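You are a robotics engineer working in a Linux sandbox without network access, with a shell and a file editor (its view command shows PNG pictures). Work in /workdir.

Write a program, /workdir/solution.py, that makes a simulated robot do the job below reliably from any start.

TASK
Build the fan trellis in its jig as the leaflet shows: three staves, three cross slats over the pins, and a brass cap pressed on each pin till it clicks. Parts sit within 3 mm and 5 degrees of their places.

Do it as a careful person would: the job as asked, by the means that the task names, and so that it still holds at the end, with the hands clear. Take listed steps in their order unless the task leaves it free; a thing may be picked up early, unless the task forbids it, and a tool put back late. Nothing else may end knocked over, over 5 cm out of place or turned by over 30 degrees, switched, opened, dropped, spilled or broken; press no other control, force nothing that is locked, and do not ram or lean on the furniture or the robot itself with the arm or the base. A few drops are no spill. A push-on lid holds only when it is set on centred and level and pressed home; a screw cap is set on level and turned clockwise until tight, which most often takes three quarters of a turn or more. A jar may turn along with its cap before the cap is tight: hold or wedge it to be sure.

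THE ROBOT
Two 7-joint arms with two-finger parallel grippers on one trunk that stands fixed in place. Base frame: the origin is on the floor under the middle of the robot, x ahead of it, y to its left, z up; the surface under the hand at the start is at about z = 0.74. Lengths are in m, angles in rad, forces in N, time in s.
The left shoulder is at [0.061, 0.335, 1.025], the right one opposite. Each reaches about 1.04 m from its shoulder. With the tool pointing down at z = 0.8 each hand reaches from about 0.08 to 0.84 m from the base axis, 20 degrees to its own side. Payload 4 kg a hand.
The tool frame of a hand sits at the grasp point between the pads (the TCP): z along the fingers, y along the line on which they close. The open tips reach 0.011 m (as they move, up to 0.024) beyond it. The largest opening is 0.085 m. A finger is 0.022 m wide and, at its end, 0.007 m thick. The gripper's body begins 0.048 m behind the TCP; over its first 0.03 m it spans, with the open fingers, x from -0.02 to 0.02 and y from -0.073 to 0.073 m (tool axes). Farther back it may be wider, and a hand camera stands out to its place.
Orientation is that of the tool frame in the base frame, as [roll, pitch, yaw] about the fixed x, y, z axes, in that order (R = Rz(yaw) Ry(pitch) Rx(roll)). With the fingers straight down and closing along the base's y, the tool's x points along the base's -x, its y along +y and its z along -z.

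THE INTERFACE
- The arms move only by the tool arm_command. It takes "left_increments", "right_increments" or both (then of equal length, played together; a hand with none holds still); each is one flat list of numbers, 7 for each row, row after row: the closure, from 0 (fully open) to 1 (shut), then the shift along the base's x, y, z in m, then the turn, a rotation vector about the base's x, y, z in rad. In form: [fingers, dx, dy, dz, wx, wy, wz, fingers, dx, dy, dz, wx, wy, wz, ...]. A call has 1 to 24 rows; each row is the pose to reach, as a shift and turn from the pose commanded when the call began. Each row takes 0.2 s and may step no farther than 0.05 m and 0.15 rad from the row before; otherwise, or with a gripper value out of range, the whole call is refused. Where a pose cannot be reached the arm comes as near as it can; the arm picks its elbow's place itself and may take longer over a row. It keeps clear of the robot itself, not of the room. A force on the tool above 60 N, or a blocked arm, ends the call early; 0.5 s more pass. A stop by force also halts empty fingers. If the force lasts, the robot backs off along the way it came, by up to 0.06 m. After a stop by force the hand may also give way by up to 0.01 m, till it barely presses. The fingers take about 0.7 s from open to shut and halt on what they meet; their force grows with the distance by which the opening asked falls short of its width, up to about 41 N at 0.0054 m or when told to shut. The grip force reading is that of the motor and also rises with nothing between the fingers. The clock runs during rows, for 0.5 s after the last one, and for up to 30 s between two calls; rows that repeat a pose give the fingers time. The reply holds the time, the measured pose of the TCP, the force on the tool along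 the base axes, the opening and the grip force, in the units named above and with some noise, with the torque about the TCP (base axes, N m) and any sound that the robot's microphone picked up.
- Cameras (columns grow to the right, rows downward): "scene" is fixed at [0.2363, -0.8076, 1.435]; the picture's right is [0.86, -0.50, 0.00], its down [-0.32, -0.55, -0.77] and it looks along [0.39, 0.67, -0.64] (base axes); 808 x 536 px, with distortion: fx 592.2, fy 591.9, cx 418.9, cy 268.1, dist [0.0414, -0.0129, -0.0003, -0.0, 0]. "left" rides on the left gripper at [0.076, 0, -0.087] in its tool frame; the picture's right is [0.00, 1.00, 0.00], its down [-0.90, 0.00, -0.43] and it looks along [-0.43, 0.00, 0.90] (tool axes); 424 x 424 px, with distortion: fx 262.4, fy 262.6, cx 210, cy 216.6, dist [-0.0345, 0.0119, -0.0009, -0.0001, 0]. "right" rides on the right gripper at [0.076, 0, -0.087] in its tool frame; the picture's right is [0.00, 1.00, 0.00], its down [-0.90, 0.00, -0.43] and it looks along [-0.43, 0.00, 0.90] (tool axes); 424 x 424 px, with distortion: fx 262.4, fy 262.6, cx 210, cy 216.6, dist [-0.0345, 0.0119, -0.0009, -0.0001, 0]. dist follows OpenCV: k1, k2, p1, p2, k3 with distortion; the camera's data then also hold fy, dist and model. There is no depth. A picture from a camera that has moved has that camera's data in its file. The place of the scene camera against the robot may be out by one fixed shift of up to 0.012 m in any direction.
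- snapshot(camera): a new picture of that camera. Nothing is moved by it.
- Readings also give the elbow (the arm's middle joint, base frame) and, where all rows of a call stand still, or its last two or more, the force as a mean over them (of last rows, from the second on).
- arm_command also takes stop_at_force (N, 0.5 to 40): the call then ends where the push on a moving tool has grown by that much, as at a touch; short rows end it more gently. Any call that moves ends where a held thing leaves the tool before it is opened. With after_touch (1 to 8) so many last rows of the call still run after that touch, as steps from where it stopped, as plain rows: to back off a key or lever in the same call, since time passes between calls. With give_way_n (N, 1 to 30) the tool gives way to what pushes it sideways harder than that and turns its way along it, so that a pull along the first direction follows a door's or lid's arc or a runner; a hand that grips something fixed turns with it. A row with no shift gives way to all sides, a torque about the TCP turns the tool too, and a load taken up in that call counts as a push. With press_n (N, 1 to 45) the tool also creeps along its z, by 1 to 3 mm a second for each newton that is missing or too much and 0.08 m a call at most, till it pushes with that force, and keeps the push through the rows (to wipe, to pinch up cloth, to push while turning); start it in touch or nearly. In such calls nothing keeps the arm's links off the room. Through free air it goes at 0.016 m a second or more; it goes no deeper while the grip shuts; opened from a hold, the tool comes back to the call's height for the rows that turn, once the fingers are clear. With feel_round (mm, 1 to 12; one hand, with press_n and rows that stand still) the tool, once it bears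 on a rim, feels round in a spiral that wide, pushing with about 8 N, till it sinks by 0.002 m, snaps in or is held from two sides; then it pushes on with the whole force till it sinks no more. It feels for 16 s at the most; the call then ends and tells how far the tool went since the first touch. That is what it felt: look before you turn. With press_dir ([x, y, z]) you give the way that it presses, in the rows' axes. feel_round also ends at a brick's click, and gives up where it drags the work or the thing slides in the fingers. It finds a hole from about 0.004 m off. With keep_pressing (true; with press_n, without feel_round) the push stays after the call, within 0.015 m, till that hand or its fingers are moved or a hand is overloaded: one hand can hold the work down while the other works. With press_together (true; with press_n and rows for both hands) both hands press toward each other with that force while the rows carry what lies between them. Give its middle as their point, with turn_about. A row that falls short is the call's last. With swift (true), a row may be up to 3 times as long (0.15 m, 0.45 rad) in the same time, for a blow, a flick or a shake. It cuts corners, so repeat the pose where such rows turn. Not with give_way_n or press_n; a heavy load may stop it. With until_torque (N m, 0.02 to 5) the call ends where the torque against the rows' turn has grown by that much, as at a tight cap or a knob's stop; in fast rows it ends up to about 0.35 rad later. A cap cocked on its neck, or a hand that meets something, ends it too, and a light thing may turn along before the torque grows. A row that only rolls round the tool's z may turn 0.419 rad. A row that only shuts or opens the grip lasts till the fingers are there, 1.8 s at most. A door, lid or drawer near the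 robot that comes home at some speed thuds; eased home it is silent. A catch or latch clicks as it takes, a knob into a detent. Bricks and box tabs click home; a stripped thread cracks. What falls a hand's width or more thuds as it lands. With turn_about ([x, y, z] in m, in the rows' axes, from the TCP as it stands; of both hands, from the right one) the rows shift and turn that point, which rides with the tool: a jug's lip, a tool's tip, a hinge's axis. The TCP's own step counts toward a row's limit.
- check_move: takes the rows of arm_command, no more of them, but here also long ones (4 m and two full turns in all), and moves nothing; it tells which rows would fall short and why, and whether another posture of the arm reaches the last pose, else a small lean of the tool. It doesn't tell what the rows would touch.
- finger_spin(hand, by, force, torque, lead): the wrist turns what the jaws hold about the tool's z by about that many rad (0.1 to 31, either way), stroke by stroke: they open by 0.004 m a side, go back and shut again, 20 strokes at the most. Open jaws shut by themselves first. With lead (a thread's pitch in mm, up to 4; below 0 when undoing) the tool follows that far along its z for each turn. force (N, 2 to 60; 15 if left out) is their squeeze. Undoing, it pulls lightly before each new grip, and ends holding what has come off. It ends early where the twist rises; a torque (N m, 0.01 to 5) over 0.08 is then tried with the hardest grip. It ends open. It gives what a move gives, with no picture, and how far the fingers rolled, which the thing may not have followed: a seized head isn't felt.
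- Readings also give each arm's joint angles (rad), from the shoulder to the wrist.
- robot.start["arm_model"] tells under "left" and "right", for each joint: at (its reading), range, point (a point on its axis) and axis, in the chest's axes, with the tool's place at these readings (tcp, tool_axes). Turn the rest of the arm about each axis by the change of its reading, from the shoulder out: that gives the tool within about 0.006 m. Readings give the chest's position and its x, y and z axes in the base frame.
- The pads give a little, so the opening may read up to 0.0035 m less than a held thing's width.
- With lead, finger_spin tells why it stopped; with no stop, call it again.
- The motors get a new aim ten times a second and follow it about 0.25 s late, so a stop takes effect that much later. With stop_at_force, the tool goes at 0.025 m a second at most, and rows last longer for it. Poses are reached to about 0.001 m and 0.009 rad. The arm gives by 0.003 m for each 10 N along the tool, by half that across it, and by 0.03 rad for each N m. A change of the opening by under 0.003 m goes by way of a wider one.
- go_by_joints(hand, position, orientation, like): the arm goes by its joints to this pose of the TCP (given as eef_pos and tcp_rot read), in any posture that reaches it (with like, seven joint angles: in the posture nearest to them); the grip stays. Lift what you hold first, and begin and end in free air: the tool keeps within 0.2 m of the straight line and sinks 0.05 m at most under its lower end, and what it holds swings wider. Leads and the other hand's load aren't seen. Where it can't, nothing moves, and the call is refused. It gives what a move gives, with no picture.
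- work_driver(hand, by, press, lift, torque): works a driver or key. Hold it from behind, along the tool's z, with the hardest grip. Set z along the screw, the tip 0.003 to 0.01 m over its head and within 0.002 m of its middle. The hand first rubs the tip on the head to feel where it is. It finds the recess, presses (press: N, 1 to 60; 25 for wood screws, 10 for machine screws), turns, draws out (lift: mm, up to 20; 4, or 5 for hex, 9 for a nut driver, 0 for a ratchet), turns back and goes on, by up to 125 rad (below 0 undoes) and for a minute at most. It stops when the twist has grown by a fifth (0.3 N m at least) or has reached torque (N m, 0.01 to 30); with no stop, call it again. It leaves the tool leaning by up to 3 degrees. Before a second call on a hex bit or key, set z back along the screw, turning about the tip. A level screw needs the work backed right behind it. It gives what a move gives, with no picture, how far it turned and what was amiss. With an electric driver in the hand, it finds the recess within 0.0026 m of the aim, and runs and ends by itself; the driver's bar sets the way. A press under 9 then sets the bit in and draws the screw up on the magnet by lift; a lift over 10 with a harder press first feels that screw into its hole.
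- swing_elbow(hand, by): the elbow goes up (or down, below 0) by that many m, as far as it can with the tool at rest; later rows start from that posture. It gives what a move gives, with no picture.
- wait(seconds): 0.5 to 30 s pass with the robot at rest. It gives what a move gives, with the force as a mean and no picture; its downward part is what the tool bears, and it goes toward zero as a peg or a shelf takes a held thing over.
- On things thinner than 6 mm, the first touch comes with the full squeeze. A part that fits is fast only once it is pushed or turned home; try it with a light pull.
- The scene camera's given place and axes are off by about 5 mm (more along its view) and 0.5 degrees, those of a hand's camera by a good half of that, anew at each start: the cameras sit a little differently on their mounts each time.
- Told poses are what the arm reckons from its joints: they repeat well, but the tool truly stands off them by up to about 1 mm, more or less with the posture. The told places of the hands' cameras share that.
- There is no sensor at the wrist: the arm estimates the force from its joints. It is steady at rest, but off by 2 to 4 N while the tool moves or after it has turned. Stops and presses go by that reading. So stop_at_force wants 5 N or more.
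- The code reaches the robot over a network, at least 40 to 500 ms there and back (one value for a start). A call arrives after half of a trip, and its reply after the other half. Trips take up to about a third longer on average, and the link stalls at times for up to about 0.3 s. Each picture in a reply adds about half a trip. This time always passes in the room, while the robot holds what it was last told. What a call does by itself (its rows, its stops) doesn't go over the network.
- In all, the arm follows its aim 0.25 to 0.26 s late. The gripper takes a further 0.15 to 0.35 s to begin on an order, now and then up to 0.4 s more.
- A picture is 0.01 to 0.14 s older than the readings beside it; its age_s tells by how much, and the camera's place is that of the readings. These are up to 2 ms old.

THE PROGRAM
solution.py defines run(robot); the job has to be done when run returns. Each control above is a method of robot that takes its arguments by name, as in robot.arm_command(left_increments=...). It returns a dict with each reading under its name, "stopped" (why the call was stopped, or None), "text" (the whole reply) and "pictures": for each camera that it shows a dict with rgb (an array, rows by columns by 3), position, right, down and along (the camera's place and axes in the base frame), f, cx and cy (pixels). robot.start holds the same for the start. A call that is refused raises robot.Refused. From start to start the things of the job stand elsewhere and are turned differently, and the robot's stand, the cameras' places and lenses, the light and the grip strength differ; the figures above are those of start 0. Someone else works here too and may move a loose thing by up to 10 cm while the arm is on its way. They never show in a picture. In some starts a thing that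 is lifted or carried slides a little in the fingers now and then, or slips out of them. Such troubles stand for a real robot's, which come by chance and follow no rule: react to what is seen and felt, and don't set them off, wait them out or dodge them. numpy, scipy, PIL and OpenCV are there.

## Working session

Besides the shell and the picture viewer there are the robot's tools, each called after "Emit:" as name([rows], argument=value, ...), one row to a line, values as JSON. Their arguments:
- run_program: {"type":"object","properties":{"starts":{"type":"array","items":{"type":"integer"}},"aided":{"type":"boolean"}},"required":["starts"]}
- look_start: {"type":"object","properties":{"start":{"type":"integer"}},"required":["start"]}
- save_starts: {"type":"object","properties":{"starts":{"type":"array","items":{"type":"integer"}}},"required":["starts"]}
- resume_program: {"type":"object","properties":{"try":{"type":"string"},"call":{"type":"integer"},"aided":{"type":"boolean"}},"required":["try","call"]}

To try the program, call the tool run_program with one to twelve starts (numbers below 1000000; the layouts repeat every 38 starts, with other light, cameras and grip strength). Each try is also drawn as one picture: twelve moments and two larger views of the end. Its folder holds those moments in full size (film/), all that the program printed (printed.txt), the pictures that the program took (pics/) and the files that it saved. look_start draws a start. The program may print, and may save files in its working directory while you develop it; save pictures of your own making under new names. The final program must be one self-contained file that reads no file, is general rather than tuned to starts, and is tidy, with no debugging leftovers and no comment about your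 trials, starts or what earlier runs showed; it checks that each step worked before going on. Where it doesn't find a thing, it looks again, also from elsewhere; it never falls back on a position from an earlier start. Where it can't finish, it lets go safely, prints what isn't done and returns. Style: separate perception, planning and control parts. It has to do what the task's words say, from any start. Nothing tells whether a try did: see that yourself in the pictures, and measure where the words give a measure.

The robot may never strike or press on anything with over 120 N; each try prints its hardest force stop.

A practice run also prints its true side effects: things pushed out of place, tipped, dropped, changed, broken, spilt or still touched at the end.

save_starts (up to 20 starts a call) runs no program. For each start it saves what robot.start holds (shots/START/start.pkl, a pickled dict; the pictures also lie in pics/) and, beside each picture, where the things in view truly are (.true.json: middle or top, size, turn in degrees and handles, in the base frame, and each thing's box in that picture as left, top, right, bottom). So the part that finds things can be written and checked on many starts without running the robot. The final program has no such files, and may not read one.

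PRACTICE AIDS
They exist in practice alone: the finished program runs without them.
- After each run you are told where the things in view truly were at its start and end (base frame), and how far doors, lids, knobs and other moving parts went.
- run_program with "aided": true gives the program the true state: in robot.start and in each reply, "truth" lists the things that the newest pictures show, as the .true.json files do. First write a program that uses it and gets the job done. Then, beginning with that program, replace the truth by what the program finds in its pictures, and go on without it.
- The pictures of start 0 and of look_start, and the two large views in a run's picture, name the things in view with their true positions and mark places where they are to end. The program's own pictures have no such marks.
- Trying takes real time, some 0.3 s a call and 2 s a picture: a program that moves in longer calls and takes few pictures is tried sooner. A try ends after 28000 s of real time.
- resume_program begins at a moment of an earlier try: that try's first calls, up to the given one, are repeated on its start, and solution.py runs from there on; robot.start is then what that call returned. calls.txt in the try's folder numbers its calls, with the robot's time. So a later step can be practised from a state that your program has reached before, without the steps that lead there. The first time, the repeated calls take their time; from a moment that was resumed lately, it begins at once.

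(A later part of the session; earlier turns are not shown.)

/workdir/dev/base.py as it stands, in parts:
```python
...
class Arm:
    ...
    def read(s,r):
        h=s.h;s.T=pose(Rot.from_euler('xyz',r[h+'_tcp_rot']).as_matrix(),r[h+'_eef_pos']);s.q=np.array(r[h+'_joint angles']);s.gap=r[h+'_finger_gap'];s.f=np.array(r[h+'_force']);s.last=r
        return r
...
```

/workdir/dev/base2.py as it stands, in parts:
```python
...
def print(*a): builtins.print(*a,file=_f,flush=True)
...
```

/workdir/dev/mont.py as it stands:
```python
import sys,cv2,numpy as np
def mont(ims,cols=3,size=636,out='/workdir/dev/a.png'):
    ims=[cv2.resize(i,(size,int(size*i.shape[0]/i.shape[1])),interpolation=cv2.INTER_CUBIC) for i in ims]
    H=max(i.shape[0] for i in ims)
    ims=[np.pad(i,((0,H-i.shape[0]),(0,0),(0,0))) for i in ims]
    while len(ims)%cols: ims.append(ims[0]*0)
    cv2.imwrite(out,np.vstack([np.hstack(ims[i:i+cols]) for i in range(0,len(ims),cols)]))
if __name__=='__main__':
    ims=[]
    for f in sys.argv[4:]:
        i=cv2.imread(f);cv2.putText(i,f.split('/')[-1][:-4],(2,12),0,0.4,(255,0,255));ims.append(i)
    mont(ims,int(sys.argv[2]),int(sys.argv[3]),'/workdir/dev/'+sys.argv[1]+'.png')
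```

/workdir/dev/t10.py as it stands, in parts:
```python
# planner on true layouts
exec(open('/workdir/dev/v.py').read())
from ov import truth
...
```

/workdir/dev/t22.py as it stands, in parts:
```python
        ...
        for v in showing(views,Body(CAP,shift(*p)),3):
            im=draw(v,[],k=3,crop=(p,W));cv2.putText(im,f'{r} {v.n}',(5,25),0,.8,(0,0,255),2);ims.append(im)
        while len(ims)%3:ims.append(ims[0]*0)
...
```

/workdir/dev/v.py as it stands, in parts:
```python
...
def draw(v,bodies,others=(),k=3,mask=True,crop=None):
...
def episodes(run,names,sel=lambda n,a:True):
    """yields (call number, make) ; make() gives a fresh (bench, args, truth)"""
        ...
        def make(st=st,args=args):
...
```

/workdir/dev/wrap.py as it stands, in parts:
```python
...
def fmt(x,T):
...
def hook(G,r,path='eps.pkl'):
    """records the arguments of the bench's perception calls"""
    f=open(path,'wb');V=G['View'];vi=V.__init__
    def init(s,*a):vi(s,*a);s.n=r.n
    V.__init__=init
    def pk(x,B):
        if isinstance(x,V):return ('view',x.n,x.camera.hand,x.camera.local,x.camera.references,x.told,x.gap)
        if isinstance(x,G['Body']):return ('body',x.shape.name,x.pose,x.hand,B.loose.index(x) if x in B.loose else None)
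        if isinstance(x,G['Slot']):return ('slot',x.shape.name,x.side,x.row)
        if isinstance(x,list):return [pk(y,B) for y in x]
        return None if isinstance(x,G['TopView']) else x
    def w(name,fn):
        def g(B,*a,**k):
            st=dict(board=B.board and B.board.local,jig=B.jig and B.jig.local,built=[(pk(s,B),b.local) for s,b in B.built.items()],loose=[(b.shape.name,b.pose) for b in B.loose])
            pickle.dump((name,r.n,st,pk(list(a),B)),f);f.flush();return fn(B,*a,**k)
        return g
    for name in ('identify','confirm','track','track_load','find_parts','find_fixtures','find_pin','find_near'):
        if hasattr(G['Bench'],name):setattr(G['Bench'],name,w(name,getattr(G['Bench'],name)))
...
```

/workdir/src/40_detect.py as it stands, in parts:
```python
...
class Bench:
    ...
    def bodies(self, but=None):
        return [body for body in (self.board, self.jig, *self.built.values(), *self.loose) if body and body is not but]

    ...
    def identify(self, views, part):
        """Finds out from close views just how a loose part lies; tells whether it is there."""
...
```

Emit:
run_program(starts=[1,6,8,9,10,12,14,21,24,26], aided=true)

```text
start 1: the program ran to its end; ended at 1940 s after 902 calls; force stops 0; side effects: none; picture: runs/011_start1/film.png
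truly, at the start (base frame, m): white trellis jig middle [0.632, 0.058, 0.759], turned -84.0 degrees; pinned stave middle [0.648, 0.455, 0.764], turned -1.0 degrees; pinned stave middle [0.66, 0.385, 0.764], turned 0.0 degrees; notched stave middle [0.66, 0.325, 0.757], turned 0.0 degrees; short cross slat middle [0.703, -0.19, 0.761], turned -90.0 degrees; medium cross slat middle [0.703, -0.245, 0.761], turned -90.0 degrees; long cross slat middle [0.703, -0.3, 0.761], turned -90.0 degrees; brass dome cap middle [0.571, -0.393, 0.747], turned -98.0 degrees; brass dome cap middle [0.345, -0.105, 0.747], turned 43.0 degrees; brass dome cap middle [0.451, -0.151, 0.747], turned -146.0 degrees; brass dome cap middle [0.551, -0.346, 0.756], turned -63.0 degrees; brass dome cap middle [0.749, -0.367, 0.756], turned 110.0 degrees; brass dome cap middle [0.698, -0.151, 0.756], turned 151.0 degrees; trellis kit board middle [0.66, 0.04, 0.748], turned -90.0 degrees
truly, at the end (base frame, m): white trellis jig middle [0.632, 0.058, 0.759], turned -84.0 degrees; pinned stave middle [0.576, 0.055, 0.776], turned -98.0 degrees; pinned stave middle [0.684, 0.065, 0.777], turned -70.0 degrees; notched stave middle [0.632, 0.056, 0.769], turned -84.0 degrees; short cross slat middle [0.703, -0.19, 0.761], turned -90.0 degrees; medium cross slat middle [0.703, -0.245, 0.761], turned -90.0 degrees; long cross slat middle [0.703, -0.3, 0.761], turned -90.0 degrees; brass dome cap middle [0.571, -0.393, 0.747], turned -98.0 degrees; brass dome cap middle [0.345, -0.105, 0.747], turned 43.0 degrees; brass dome cap middle [0.451, -0.151, 0.747], turned -146.0 degrees; brass dome cap middle [0.551, -0.346, 0.756], turned -63.0 degrees; brass dome cap middle [0.749, -0.367, 0.756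], turned 110.0 degrees; brass dome cap middle [0.698, -0.151, 0.756], turned 151.0 degrees; trellis kit board middle [0.66, 0.04, 0.748], turned -90.0 degrees
[97] left pinned stave: the left arm was stopped: INJECTED DROP
[128] left pinned stave: seen closely, this is a notched stave
[160] left pinned stave: seen closely, this is a notched stave
[191] left pinned stave: seen closely, this is a notched stave
[222] left pinned stave: seen closely, this is a notched stave
[254] left pinned stave: no hand gets at the part
[285] left pinned stave: seen closely, this is a notched stave
[316] left pinned stave: no hand gets at the part
[347] left pinned stave: seen closely, this is a notched stave
[380] left pinned stave: no hand gets at the part
[410] left pinned stave: seen closely, this is a notched stave
[444] left pinned stave: no hand gets at the part
[475] left pinned stave: seen closely, this is a notched stave
[507] left pinned stave: no hand gets at the part
[538] left pinned stave: seen closely, this is a notched stave
[569] left pinned stave: no hand gets at the part
[600] left pinned stave: seen closely, this is a notched stave
[631] left pinned stave: no hand gets at the part
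[661] left pinned stave: seen closely, this is a notched stave
[695] left pinned stave: no hand gets at the part
[726] left pinned stave: seen closely, this is a notched stave
[757] left pinned stave: no hand gets at the part
[788] left pinned stave: seen closely, this is a notched stave
[819] left pinned stave: no hand gets at the part
[850] left pinned stave: seen closely, this is a notched stave
[901] Not done: left pinned stave, short slat, medium slat, long slat

start 6: the program ran to its end; ended at 695 s after 355 calls; force stops 0; side effects: none; picture: runs/011_start6/film.png
truly, at the start (base frame, m): white trellis jig middle [0.601, -0.009, 0.759], turned 116.0 degrees; pinned stave middle [0.71, 0.215, 0.764], turned 0.0 degrees; pinned stave middle [0.71, 0.335, 0.764], turned 0.0 degrees; notched stave middle [0.71, 0.275, 0.757], turned 0.0 degrees; short cross slat middle [0.753, -0.24, 0.761], turned -90.0 degrees; medium cross slat middle [0.753, -0.295, 0.761], turned -90.0 degrees; long cross slat middle [0.753, -0.35, 0.761], turned -90.0 degrees; brass dome cap middle [0.599, -0.389, 0.756], turned 126.0 degrees; brass dome cap middle [0.563, -0.448, 0.747], turned 131.0 degrees; brass dome cap middle [0.688, -0.418, 0.756], turned -4.0 degrees; brass dome cap middle [0.477, -0.255, 0.747], turned 16.0 degrees; brass dome cap middle [0.542, -0.343, 0.747], turned -136.0 degrees; brass dome cap middle [0.841, -0.179, 0.756], turned 121.0 degrees; trellis kit board middle [0.71, -0.01, 0.748], turned -90.0 degrees
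truly, at the end (base frame, m): white trellis jig middle [0.601, -0.009, 0.759], turned 116.0 degrees; pinned stave middle [0.552, -0.036, 0.776], turned 130.0 degrees; pinned stave middle [0.653, 0.013, 0.776], turned 102.0 degrees; notched stave middle [0.6, -0.007, 0.769], turned 116.0 degrees; short cross slat middle [0.62, -0.046, 0.777], turned -63.0 degrees; medium cross slat middle [0.586, 0.024, 0.777], turned -64.0 degrees; long cross slat middle [0.552, 0.094, 0.777], turned -64.0 degrees; brass dome cap middle [0.599, -0.389, 0.756], turned 126.0 degrees; brass dome cap middle [0.563, -0.448, 0.747], turned 131.0 degrees; brass dome cap middle [0.688, -0.418, 0.756], turned -4.0 degrees; brass dome cap middle [0.477, -0.255, 0.747], turned 16.0 degrees; brass dome cap middle [0.542, -0.343, 0.747], turned -136.0 degrees; brass dome cap middle [0.841, -0.179, 0.756], turned 121.0 degrees; trellis kit board middle [0.71, -0.01, 0.748], turned -90.0 degrees
[49] notched stave: the fingers came down on something
[113] left pinned stave: the left arm was stopped: INJECTED DROP
[154] left pinned stave: the left arm was stopped: INJECTED DROP
[269] medium slat: the right arm was stopped: INJECTED DROP
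[352] The trellis is built.

start 8: the program ran to its end; ended at 1439 s after 668 calls; force stops 0; side effects: none; picture: runs/011_start8/film.png
truly, at the start (base frame, m): white trellis jig middle [0.525, -0.034, 0.759], turned -1.0 degrees; pinned stave middle [0.549, 0.463, 0.755], turned 9.0 degrees; pinned stave middle [0.66, 0.335, 0.764], turned 0.0 degrees; notched stave middle [0.66, 0.275, 0.757], turned 0.0 degrees; short cross slat middle [0.703, -0.24, 0.761], turned -90.0 degrees; medium cross slat middle [0.703, -0.295, 0.761], turned -90.0 degrees; long cross slat middle [0.703, -0.35, 0.761], turned -90.0 degrees; brass dome cap middle [0.652, -0.499, 0.747], turned 176.0 degrees; brass dome cap middle [0.789, -0.075, 0.756], turned 161.0 degrees; brass dome cap middle [0.773, -0.384, 0.756], turned -49.0 degrees; brass dome cap middle [0.596, -0.243, 0.756], turned 40.0 degrees; brass dome cap middle [0.544, -0.317, 0.756], turned -141.0 degrees; brass dome cap middle [0.615, -0.493, 0.747], turned 13.0 degrees; trellis kit board middle [0.66, -0.01, 0.748], turned -90.0 degrees
truly, at the end (base frame, m): white trellis jig middle [0.534, -0.033, 0.759], turned 3.0 degrees; pinned stave middle [0.529, 0.022, 0.776], turned 17.0 degrees; pinned stave middle [0.534, -0.09, 0.776], turned -11.0 degrees; notched stave middle [0.536, -0.033, 0.769], turned 3.0 degrees; short cross slat middle [0.493, -0.036, 0.777], turned 3.0 degrees; medium cross slat middle [0.571, -0.032, 0.777], turned 3.0 degrees; long cross slat middle [0.649, -0.029, 0.777], turned -177.0 degrees; brass dome cap middle [0.652, -0.499, 0.747], turned 176.0 degrees; brass dome cap middle [0.789, -0.075, 0.756], turned 161.0 degrees; brass dome cap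 middle [0.773, -0.384, 0.756], turned -49.0 degrees; brass dome cap middle [0.596, -0.243, 0.756], turned 40.0 degrees; brass dome cap middle [0.544, -0.317, 0.756], turned -141.0 degrees; brass dome cap middle [0.615, -0.493, 0.747], turned 13.0 degrees; trellis kit board middle [0.66, -0.01, 0.748], turned -90.0 degrees
[123] notched stave: no hand gets at the part
[155] notched stave: no hand gets at the part
[187] notched stave: seen closely, this is a pinned stave
[224] notched stave: the right arm was stopped: INJECTED DROP
[283] notched stave: the left arm was stopped: INJECTED DROP
[322] notched stave: the fingers did not close on the notched stave
[360] notched stave: the fingers did not close on the notched stave
[413] notched stave: the left arm was stopped: INJECTED DROP
[665] The trellis is built.

start 9: the program ran to its end; ended at 2321 s after 984 calls; force stops 0; side effects: none; picture: runs/011_start9/film.png
truly, at the start (base frame, m): white trellis jig middle [0.625, 0.04, 0.759], turned -90.0 degrees; pinned stave middle [0.634, 0.264, 0.764], turned 10.0 degrees; pinned stave middle [0.65, 0.455, 0.764], turned -10.0 degrees; notched stave middle [0.66, 0.325, 0.757], turned 0.0 degrees; short cross slat middle [0.703, -0.19, 0.761], turned -90.0 degrees; medium cross slat middle [0.703, -0.245, 0.761], turned -90.0 degrees; long cross slat middle [0.703, -0.3, 0.761], turned -90.0 degrees; brass dome cap middle [0.64, -0.351, 0.756], turned 3.0 degrees; brass dome cap middle [0.527, -0.3, 0.756], turned 19.0 degrees; brass dome cap middle [0.451, -0.27, 0.747], turned 97.0 degrees; brass dome cap middle [0.801, -0.156, 0.756], turned 40.0 degrees; brass dome cap middle [0.572, -0.233, 0.756], turned -96.0 degrees; brass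 dome cap middle [0.483, -0.21, 0.747], turned 107.0 degrees; trellis kit board middle [0.66, 0.04, 0.748], turned -90.0 degrees
truly, at the end (base frame, m): white trellis jig middle [0.625, 0.04, 0.759], turned -90.0 degrees; pinned stave middle [0.569, 0.042, 0.776], turned -104.0 degrees; pinned stave middle [0.681, 0.043, 0.776], turned -76.0 degrees; notched stave middle [0.625, 0.038, 0.769], turned -90.0 degrees; short cross slat middle [0.625, 0.081, 0.777], turned -90.0 degrees; medium cross slat middle [0.625, 0.003, 0.777], turned 90.0 degrees; long cross slat middle [0.625, -0.075, 0.777], turned -90.0 degrees; brass dome cap middle [0.64, -0.351, 0.756], turned 3.0 degrees; brass dome cap middle [0.527, -0.3, 0.756], turned 19.0 degrees; brass dome cap middle [0.451, -0.27, 0.747], turned 97.0 degrees; brass dome cap middle [0.801, -0.156, 0.756], turned 40.0 degrees; brass dome cap middle [0.572, -0.233, 0.756], turned -96.0 degrees; brass dome cap middle [0.483, -0.21, 0.747], turned 107.0 degrees; trellis kit board middle [0.66, 0.04, 0.748], turned -90.0 degrees
[123] notched stave: the right arm was stopped: INJECTED DROP
[160] notched stave: the fingers did not close on the notched stave
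[191] notched stave: seen closely, this is a pinned stave
[229] notched stave: the fingers did not close on the notched stave
[260] notched stave: seen closely, this is a pinned stave
[297] notched stave: the fingers did not close on the notched stave
[330] notched stave: seen closely, this is a pinned stave
[360] notched stave: seen closely, this is a pinned stave
[397] notched stave: the fingers did not close on the notched stave
[430] notched stave: seen closely, this is a pinned stave
[460] notched stave: seen closely, this is a pinned stave
[492] notched stave: seen closely, this is a pinned stave
[522] notched stave: seen closely, this is a pinned stave
[555] notched stave: seen closely, this is a pinned stave
[586] notched stave: seen closely, this is a pinned stave
[619] notched stave: seen closely, this is a pinned stave
[655] notched stave: the fingers did not close on the notched stave
[743] left pinned stave: the left arm was stopped: INJECTED DROP
[783] left pinned stave: the left arm was stopped: INJECTED DROP
[981] The trellis is built.

start 10: the program ran to its end; ended at 1086 s after 500 calls; force stops 0; side effects: none; picture: runs/011_start10/film.png
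truly, at the start (base frame, m): white trellis jig middle [0.675, 0.09, 0.759], turned -90.0 degrees; pinned stave middle [0.71, 0.315, 0.764], turned 0.0 degrees; pinned stave middle [0.71, 0.435, 0.764], turned 0.0 degrees; notched stave middle [0.71, 0.375, 0.757], turned 0.0 degrees; short cross slat middle [0.753, -0.14, 0.761], turned -90.0 degrees; medium cross slat middle [0.753, -0.195, 0.761], turned -90.0 degrees; long cross slat middle [0.753, -0.25, 0.761], turned -90.0 degrees; brass dome cap middle [0.499, -0.093, 0.747], turned 175.0 degrees; brass dome cap middle [0.842, 0.084, 0.756], turned -94.0 degrees; brass dome cap middle [0.809, -0.106, 0.756], turned -41.0 degrees; brass dome cap middle [0.524, 0.08, 0.747], turned 90.0 degrees; brass dome cap middle [0.762, -0.284, 0.756], turned 134.0 degrees; brass dome cap middle [0.686, -0.36, 0.747], turned 115.0 degrees; trellis kit board middle [0.71, 0.09, 0.748], turned -90.0 degrees
truly, at the end (base frame, m): white trellis jig middle [0.675, 0.09, 0.759], turned -90.0 degrees; pinned stave middle [0.619, 0.093, 0.776], turned -104.0 degrees; pinned stave middle [0.732, 0.093, 0.776], turned -76.0 degrees; notched stave middle [0.675, 0.088, 0.769], turned -90.0 degrees; short cross slat middle [0.676, 0.132, 0.777], turned -90.0 degrees; medium cross slat middle [0.676, 0.055, 0.777], turned -89.0 degrees; long cross slat middle [0.676, -0.023, 0.777], turned -90.0 degrees; brass dome cap middle [0.505, -0.095, 0.747], turned 176.0 degrees; brass dome cap middle [0.842, 0.084, 0.756], turned -94.0 degrees; brass dome cap middle [0.809, -0.106, 0.756], turned -41.0 degrees; brass dome cap middle [0.524, 0.08, 0.747], turned 90.0 degrees; brass dome cap middle [0.762, -0.284, 0.756], turned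 134.0 degrees; brass dome cap middle [0.686, -0.36, 0.747], turned 115.0 degrees; trellis kit board middle [0.71, 0.09, 0.748], turned -90.0 degrees
[128] notched stave: the right arm was stopped: INJECTED DROP
[164] notched stave: the fingers came down on something
[203] notched stave: the right arm was stopped: INJECTED DROP
[241] notched stave: the right arm was stopped: INJECTED DROP
[497] The trellis is built.

start 12: the program ran to its end; ended at 880 s after 459 calls; force stops 0; side effects: none; picture: runs/011_start12/film.png
truly, at the start (base frame, m): white trellis jig middle [0.566, 0.1, 0.759], turned 19.0 degrees; pinned stave middle [0.71, 0.315, 0.764], turned 0.0 degrees; pinned stave middle [0.71, 0.435, 0.764], turned 0.0 degrees; notched stave middle [0.605, 0.371, 0.757], turned 10.0 degrees; short cross slat middle [0.753, -0.14, 0.761], turned -90.0 degrees; medium cross slat middle [0.753, -0.195, 0.761], turned -90.0 degrees; long cross slat middle [0.753, -0.25, 0.761], turned -90.0 degrees; brass dome cap middle [0.552, -0.202, 0.756], turned -161.0 degrees; brass dome cap middle [0.532, -0.266, 0.747], turned -102.0 degrees; brass dome cap middle [0.675, -0.348, 0.747], turned -4.0 degrees; brass dome cap middle [0.819, -0.29, 0.756], turned -28.0 degrees; brass dome cap middle [0.824, -0.042, 0.756], turned 55.0 degrees; brass dome cap middle [0.582, -0.107, 0.756], turned -105.0 degrees; trellis kit board middle [0.71, 0.09, 0.748], turned -90.0 degrees
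truly, at the end (base frame, m): white trellis jig middle [0.566, 0.1, 0.759], turned 19.0 degrees; pinned stave middle [0.582, 0.046, 0.776], turned 5.0 degrees; pinned stave middle [0.546, 0.153, 0.776], turned 33.0 degrees; notched stave middle [0.568, 0.101, 0.769], turned 19.0 degrees; short cross slat middle [0.527, 0.088, 0.777], turned 19.0 degrees; medium cross slat middle [0.6, 0.112, 0.777], turned 19.0 degrees; long cross slat middle [0.675, 0.138, 0.777], turned -161.0 degrees; brass dome cap middle [0.552, -0.202, 0.756], turned -161.0 degrees; brass dome cap middle [0.532, -0.267, 0.747], turned -103.0 degrees; brass dome cap middle [0.675, -0.348, 0.747], turned -4.0 degrees; brass dome cap middle [0.819, -0.29, 0.756], turned -28.0 degrees; brass dome cap middle [0.824, -0.042, 0.756], turned 55.0 degrees; brass dome cap middle [0.582, -0.107, 0.756], turned -105.0 degrees; trellis kit board middle [0.71, 0.09, 0.748], turned -90.0 degrees
[124] notched stave: the right arm was stopped: stopped in row 8 (right hand): the held thing left the tool; the commanded pose is now the measured one
[235] right pinned stave: the right arm was stopped: INJECTED DROP
[272] right pinned stave: the right arm was stopped: INJECTED DROP
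[310] right pinned stave: the right arm was stopped: INJECTED DROP
[456] The trellis is built.

start 14: the program ran to its end; ended at 980 s after 486 calls; force stops 0; side effects: none; picture: runs/011_start14/film.png
truly, at the start (base frame, m): white trellis jig middle [0.653, -0.055, 0.759], turned -90.0 degrees; pinned stave middle [0.71, 0.165, 0.764], turned 0.0 degrees; pinned stave middle [0.764, 0.267, 0.764], turned 1.0 degrees; notched stave middle [0.655, 0.316, 0.757], turned -6.0 degrees; short cross slat middle [0.753, -0.29, 0.761], turned -90.0 degrees; medium cross slat middle [0.753, -0.345, 0.761], turned -90.0 degrees; long cross slat middle [0.753, -0.4, 0.761], turned -90.0 degrees; brass dome cap middle [0.488, -0.368, 0.747], turned -127.0 degrees; brass dome cap middle [0.632, -0.297, 0.756], turned 120.0 degrees; brass dome cap middle [0.818, -0.153, 0.756], turned 58.0 degrees; brass dome cap middle [0.44, -0.324, 0.747], turned 118.0 degrees; brass dome cap middle [0.674, -0.518, 0.747], turned 4.0 degrees; brass dome cap middle [0.6, -0.489, 0.747], turned -86.0 degrees; trellis kit board middle [0.71, -0.06, 0.748], turned -90.0 degrees
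truly, at the end (base frame, m): white trellis jig middle [0.653, -0.055, 0.759], turned -90.0 degrees; pinned stave middle [0.71, -0.051, 0.776], turned -76.0 degrees; pinned stave middle [0.597, -0.053, 0.776], turned -103.0 degrees; notched stave middle [0.654, -0.057, 0.769], turned -90.0 degrees; short cross slat middle [0.653, -0.014, 0.777], turned -90.0 degrees; medium cross slat middle [0.654, -0.091, 0.777], turned -89.0 degrees; long cross slat middle [0.654, -0.169, 0.777], turned -89.0 degrees; brass dome cap middle [0.488, -0.368, 0.747], turned -127.0 degrees; brass dome cap middle [0.632, -0.297, 0.756], turned 120.0 degrees; brass dome cap middle [0.818, -0.153, 0.756], turned 58.0 degrees; brass dome cap middle [0.44, -0.324, 0.747], turned 118.0 degrees; brass dome cap middle [0.674, -0.518, 0.747], turned 4.0 degrees; brass dome cap middle [0.6, -0.489, 0.747], turned -86.0 degrees; trellis kit board middle [0.71, -0.06, 0.748], turned -90.0 degrees
[79] left pinned stave: the left arm was stopped: INJECTED DROP
[144] right pinned stave: the left arm was stopped: INJECTED DROP
[181] right pinned stave: the left arm was stopped: INJECTED DROP
[219] right pinned stave: the left arm was stopped: INJECTED DROP
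[256] right pinned stave: the right arm was stopped: INJECTED DROP
[293] right pinned stave: the right arm was stopped: INJECTED DROP
[382] medium slat: the right arm was stopped: INJECTED DROP
[479] The trellis is built.

start 21: the program ran to its end; ended at 854 s after 412 calls; force stops 0; side effects: none; picture: runs/011_start21/film.png
truly, at the start (base frame, m): white trellis jig middle [0.603, 0.002, 0.759], turned 145.0 degrees; pinned stave middle [0.71, 0.215, 0.764], turned 0.0 degrees; pinned stave middle [0.729, 0.432, 0.762], turned -26.0 degrees; notched stave middle [0.71, 0.275, 0.757], turned 0.0 degrees; short cross slat middle [0.753, -0.24, 0.761], turned -90.0 degrees; medium cross slat middle [0.753, -0.295, 0.761], turned -90.0 degrees; long cross slat middle [0.753, -0.35, 0.761], turned -90.0 degrees; brass dome cap middle [0.759, -0.386, 0.756], turned -129.0 degrees; brass dome cap middle [0.845, -0.178, 0.756], turned -150.0 degrees; brass dome cap middle [0.796, -0.458, 0.747], turned -14.0 degrees; brass dome cap middle [0.571, -0.248, 0.756], turned -27.0 degrees; brass dome cap middle [0.626, -0.372, 0.756], turned 11.0 degrees; brass dome cap middle [0.469, -0.352, 0.747], turned 85.0 degrees; trellis kit board middle [0.71, -0.01, 0.748], turned -90.0 degrees
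truly, at the end (base frame, m): white trellis jig middle [0.603, 0.002, 0.759], turned 145.0 degrees; pinned stave middle [0.573, -0.045, 0.776], turned 159.0 degrees; pinned stave middle [0.638, 0.046, 0.776], turned 131.0 degrees; notched stave middle [0.602, 0.003, 0.769], turned 145.0 degrees; short cross slat middle [0.638, -0.022, 0.777], turned -35.0 degrees; medium cross slat middle [0.574, 0.023, 0.777], turned -35.0 degrees; long cross slat middle [0.51, 0.067, 0.777], turned -35.0 degrees; brass dome cap middle [0.759, -0.386, 0.756], turned -129.0 degrees; brass dome cap middle [0.845, -0.178, 0.756], turned -150.0 degrees; brass dome cap middle [0.796, -0.458, 0.747], turned -14.0 degrees; brass dome cap middle [0.571, -0.248, 0.756], turned -27.0 degrees; brass dome cap middle [0.626, -0.372, 0.756], turned 11.0 degrees; brass dome cap middle [0.469, -0.352, 0.747], turned 85.0 degrees; trellis kit board middle [0.71, -0.01, 0.748], turned -90.0 degrees
[124] notched stave: the right arm was stopped: INJECTED DROP
[164] notched stave: the left arm was stopped: INJECTED DROP
[201] notched stave: the left arm was stopped: INJECTED DROP
[409] The trellis is built.

start 24: the program ran to its end; ended at 2132 s after 964 calls; force stops 0; side effects: none; picture: runs/011_start24/film.png
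truly, at the start (base frame, m): white trellis jig middle [0.602, 0.055, 0.759], turned 165.0 degrees; pinned stave middle [0.765, 0.268, 0.764], turned -8.0 degrees; pinned stave middle [0.622, 0.439, 0.764], turned -5.0 degrees; notched stave middle [0.66, 0.325, 0.757], turned 0.0 degrees; short cross slat middle [0.703, -0.19, 0.761], turned -90.0 degrees; medium cross slat middle [0.703, -0.245, 0.761], turned -90.0 degrees; long cross slat middle [0.703, -0.3, 0.761], turned -90.0 degrees; brass dome cap middle [0.539, -0.36, 0.756], turned 126.0 degrees; brass dome cap middle [0.425, -0.15, 0.747], turned 16.0 degrees; brass dome cap middle [0.427, -0.345, 0.747], turned 36.0 degrees; brass dome cap middle [0.481, -0.273, 0.747], turned -125.0 degrees; brass dome cap middle [0.622, -0.356, 0.756], turned -113.0 degrees; brass dome cap middle [0.582, -0.16, 0.756], turned 59.0 degrees; trellis kit board middle [0.66, 0.04, 0.748], turned -90.0 degrees
truly, at the end (base frame, m): white trellis jig middle [0.602, 0.055, 0.759], turned 165.0 degrees; pinned stave middle [0.539, -0.422, 0.747], turned 180.0 degrees; pinned stave middle [0.622, 0.439, 0.764], turned -5.0 degrees; notched stave middle [0.363, -0.047, 0.747], turned 90.0 degrees; brass dome cap middle [0.539, -0.36, 0.756], turned 126.0 degrees; brass dome cap middle [0.425, -0.15, 0.747], turned 16.0 degrees; brass dome cap middle [0.427, -0.345, 0.747], turned 36.0 degrees; brass dome cap middle [0.481, -0.273, 0.747], turned -125.0 degrees; brass dome cap middle [0.582, -0.16, 0.756], turned 59.0 degrees; fern green pothos middle [0.947, 0.574, 0.838], turned 90.0 degrees; grey glazed pot middle [0.945, 0.57, 0.78], turned 90.0 degrees
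[130] notched stave: the notched stave has been moved
[161] notched stave: seen closely, this is a pinned stave
[195] notched stave: the notched stave has been moved
[230] notched stave: seen closely, this is a pinned stave
[266] notched stave: the right arm was stopped: INJECTED DROP
[298] notched stave: seen closely, this is a pinned stave
[334] notched stave: the notched stave has been moved
[369] notched stave: seen closely, this is a pinned stave
[408] notched stave: the left arm was stopped: INJECTED DROP
[444] notched stave: the fingers did not close on the notched stave
[497] notched stave: the fingers did not close on the notched stave
[529] notched stave: no hand gets at the part
[570] notched stave: the fingers did not close on the notched stave
[601] notched stave: seen closely, this is a pinned stave
[638] notched stave: the notched stave has been moved
[669] notched stave: the notched stave is not where it was
[700] notched stave: seen closely, this is a pinned stave
[735] notched stave: seen closely, this is a pinned stave
[770] notched stave: the notched stave has been moved
[802] notched stave: seen closely, this is a pinned stave
[833] notched stave: the notched stave is not where it was
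[867] notched stave: seen closely, this is a pinned stave
[897] notched stave: seen closely, this is a pinned stave
[929] notched stave: the notched stave is not where it was
[961] notched stave: seen closely, this is a pinned stave
[962] Not done: notched stave, left pinned stave, right pinned stave, short slat, medium slat, long slat

start 26: the program ran to its end; ended at 2195 s after 931 calls; force stops 0; side effects: none; picture: runs/011_start26/film.png
truly, at the start (base frame, m): white trellis jig middle [0.532, 0.14, 0.758], turned 167.0 degrees; pinned stave middle [0.71, 0.365, 0.764], turned 0.0 degrees; pinned stave middle [0.578, 0.414, 0.764], turned 5.0 degrees; notched stave middle [0.696, 0.562, 0.757], turned 13.0 degrees; short cross slat middle [0.753, -0.09, 0.761], turned -90.0 degrees; medium cross slat middle [0.753, -0.145, 0.761], turned -90.0 degrees; long cross slat middle [0.753, -0.2, 0.761], turned -90.0 degrees; brass dome cap middle [0.471, -0.217, 0.747], turned 94.0 degrees; brass dome cap middle [0.603, -0.147, 0.756], turned 119.0 degrees; brass dome cap middle [0.649, -0.076, 0.756], turned 172.0 degrees; brass dome cap middle [0.841, -0.1, 0.756], turned -91.0 degrees; brass dome cap middle [0.847, 0.01, 0.756], turned -81.0 degrees; brass dome cap middle [0.603, -0.254, 0.756], turned 121.0 degrees; trellis kit board middle [0.71, 0.14, 0.748], turned -90.0 degrees
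truly, at the end (base frame, m): white trellis jig middle [0.532, 0.14, 0.758], turned 167.0 degrees; pinned stave middle [0.412, -0.14, 0.747], turned 90.0 degrees; pinned stave middle [0.578, 0.414, 0.764], turned 5.0 degrees; notched stave middle [0.546, -0.021, 0.763], turned 41.0 degrees; short cross slat middle [0.753, -0.09, 0.761], turned -90.0 degrees; medium cross slat middle [0.753, -0.145, 0.761], turned -90.0 degrees; long cross slat middle [0.753, -0.2, 0.761], turned -90.0 degrees; brass dome cap middle [0.471, -0.217, 0.747], turned 94.0 degrees; brass dome cap middle [0.603, -0.147, 0.756], turned 119.0 degrees; brass dome cap middle [0.649, -0.076, 0.756], turned 172.0 degrees; brass dome cap middle [0.841, -0.1, 0.756], turned -91.0 degrees; brass dome cap middle [0.847, 0.01, 0.756], turned -81.0 degrees; brass dome cap middle [0.603, -0.254, 0.756], turned 121.0 degrees; trellis kit board middle [0.71, 0.14, 0.748], turned -90.0 degrees; trellis leaflet middle [0.991, -0.025, 0.873], turned -89.0 degrees
[123] notched stave: the notched stave has been moved
[158] notched stave: the notched stave has been moved
[191] notched stave: seen closely, this is a pinned stave
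[222] notched stave: seen closely, this is a pinned stave
[256] notched stave: the notched stave has been moved
[290] notched stave: seen closely, this is a pinned stave
[321] notched stave: seen closely, this is a pinned stave
[358] notched stave: the fingers did not close on the notched stave
[392] notched stave: seen closely, this is a pinned stave
[423] notched stave: seen closely, this is a pinned stave
[460] notched stave: the fingers did not close on the notched stave
[493] notched stave: seen closely, this is a pinned stave
[524] notched stave: seen closely, this is a pinned stave
[560] notched stave: the notched stave has been moved
[592] notched stave: seen closely, this is a pinned stave
[623] notched stave: seen closely, this is a pinned stave
[656] notched stave: the notched stave has been moved
[689] notched stave: seen closely, this is a pinned stave
[720] notched stave: seen closely, this is a pinned stave
[757] notched stave: the fingers did not close on the notched stave
[790] notched stave: seen closely, this is a pinned stave
[821] notched stave: seen closely, this is a pinned stave
[859] notched stave: the right arm was stopped: INJECTED DROP
[896] notched stave: the right arm was stopped: INJECTED DROP
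[928] notched stave: the notched stave has been moved
[929] Not done: notched stave, left pinned stave, right pinned stave, short slat, medium slat, long slat
```

```bash
cd /workdir && cat > dev/t25.py <<'E'
# t25 RUN:n ... : raw close views, with the fit of the current source if FIT=1
exec(open('/workdir/dev/v.py').read())
ims=[]
for a in sys.argv[1:]:
    r,m=a.split(':');E=list(episodes(r,'identify'));n,make=min(E,key=lambda e:abs(e[0]-int(m)))
    B,(views,part),T=make()
    def trace(*a):print(r,n,fmt(a,T)[:200])
    if os.environ.get('FIT'):B.identify(views,part)
    for v in views:
        im=draw(v,[part] if os.environ.get('FIT') else [],B.bodies(part),k=2,mask=False);cv2.putText(im,f'{r} {v.n}',(5,30),0,1,(0,0,255),2);ims.append(im)
mont(ims,min(4,len(ims)),480 if len(ims)>2 else 848)
E
python dev/t25.py 011_start1:128 011_start24:127 011_start26:355 011_start9:157; dev/lg 011_start1 125 128;  dev/lg 011_start24 124 130;dev/lg 011_start26 350 358;dev/lg 011_start9 152 160; dev/lg 011_start6 43 49
```

```text
[128 272s] track 0.84 0.87 0.90 <jig e[-0.1 0.7 -0.0] t0/0>
[128 272s] roll? 0.66 0.80 <notched NONE [690.6 67.7 767.2]>
[128 272s] accept notched stave 0.80 0.78 622 <notched NONE [690.6 67.7 767.2]>
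[128 272s] SAY left pinned stave: seen closely, this is a notched stave
[126 305s] accept notched stave 0.57 0.61 1e+03 <notched e[3.3 4.1 -7.4] t90/90>
[126 305s] plan 10.3 left 6.59 9.00 0.031 [-4.1 2.5 25.6]
[130 318s] accept notched stave 0.41 0.41 748 <notched e[1.5 5.2 -11.6] t90/90>
[130 318s] SAY notched stave: the notched stave has been moved
[351 848s] accept notched stave 0.58 0.56 573 <notched e[-0.3 3.5 -3.6] t180/90>
[351 848s] plan 6.68 right 6.59 9.00 0.028 [-3.4 -0.0 21.6]
[354 859s] accept notched stave 0.46 0.40 471 <notched e[-0.0 2.6 -6.7] t180/90>
[356 863s] down [0.4 -0.7 0.9]
[357 865s] grip 16.8 [0.8 -0.3 1.5]
[358 867s] SAY notched stave: the fingers did not close on the notched stave
[154 397s] track 0.94 0.96 0.96 <jig e[2.0 -0.7 -0.4] t0/0>
[154 397s] accept notched stave 0.80 0.76 608 <notched e[11.6 -0.7 7.4] t180/90>
[154 397s] plan 0.36 right 0 0 0.028 [-0.0 -0.0 14.6]
[156 402s] accept notched stave 0.72 0.55 473 <notched e[10.1 -1.3 4.0] t179/90>
[158 408s] down [-0.2 0.3 0.8]
[159 409s] grip 16.7 [-0.2 0.6 -0.0]
[160 411s] SAY notched stave: the fingers did not close on the notched stave
[45 102s] accept notched stave 0.93 0.94 778 <notched e[0.0 0.7 1.3] t0/0>
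[45 102s] plan 0.71 left 0.20 9.00 0.028 [-3.2 0.0 20.1]
[47 108s] accept notched stave 0.87 0.70 581 <notched e[-0.2 0.6 1.2] t0/0>
[49 112s] down [1.8 0.5 5.1]
[49 112s] SAY notched stave: the fingers came down on something
```

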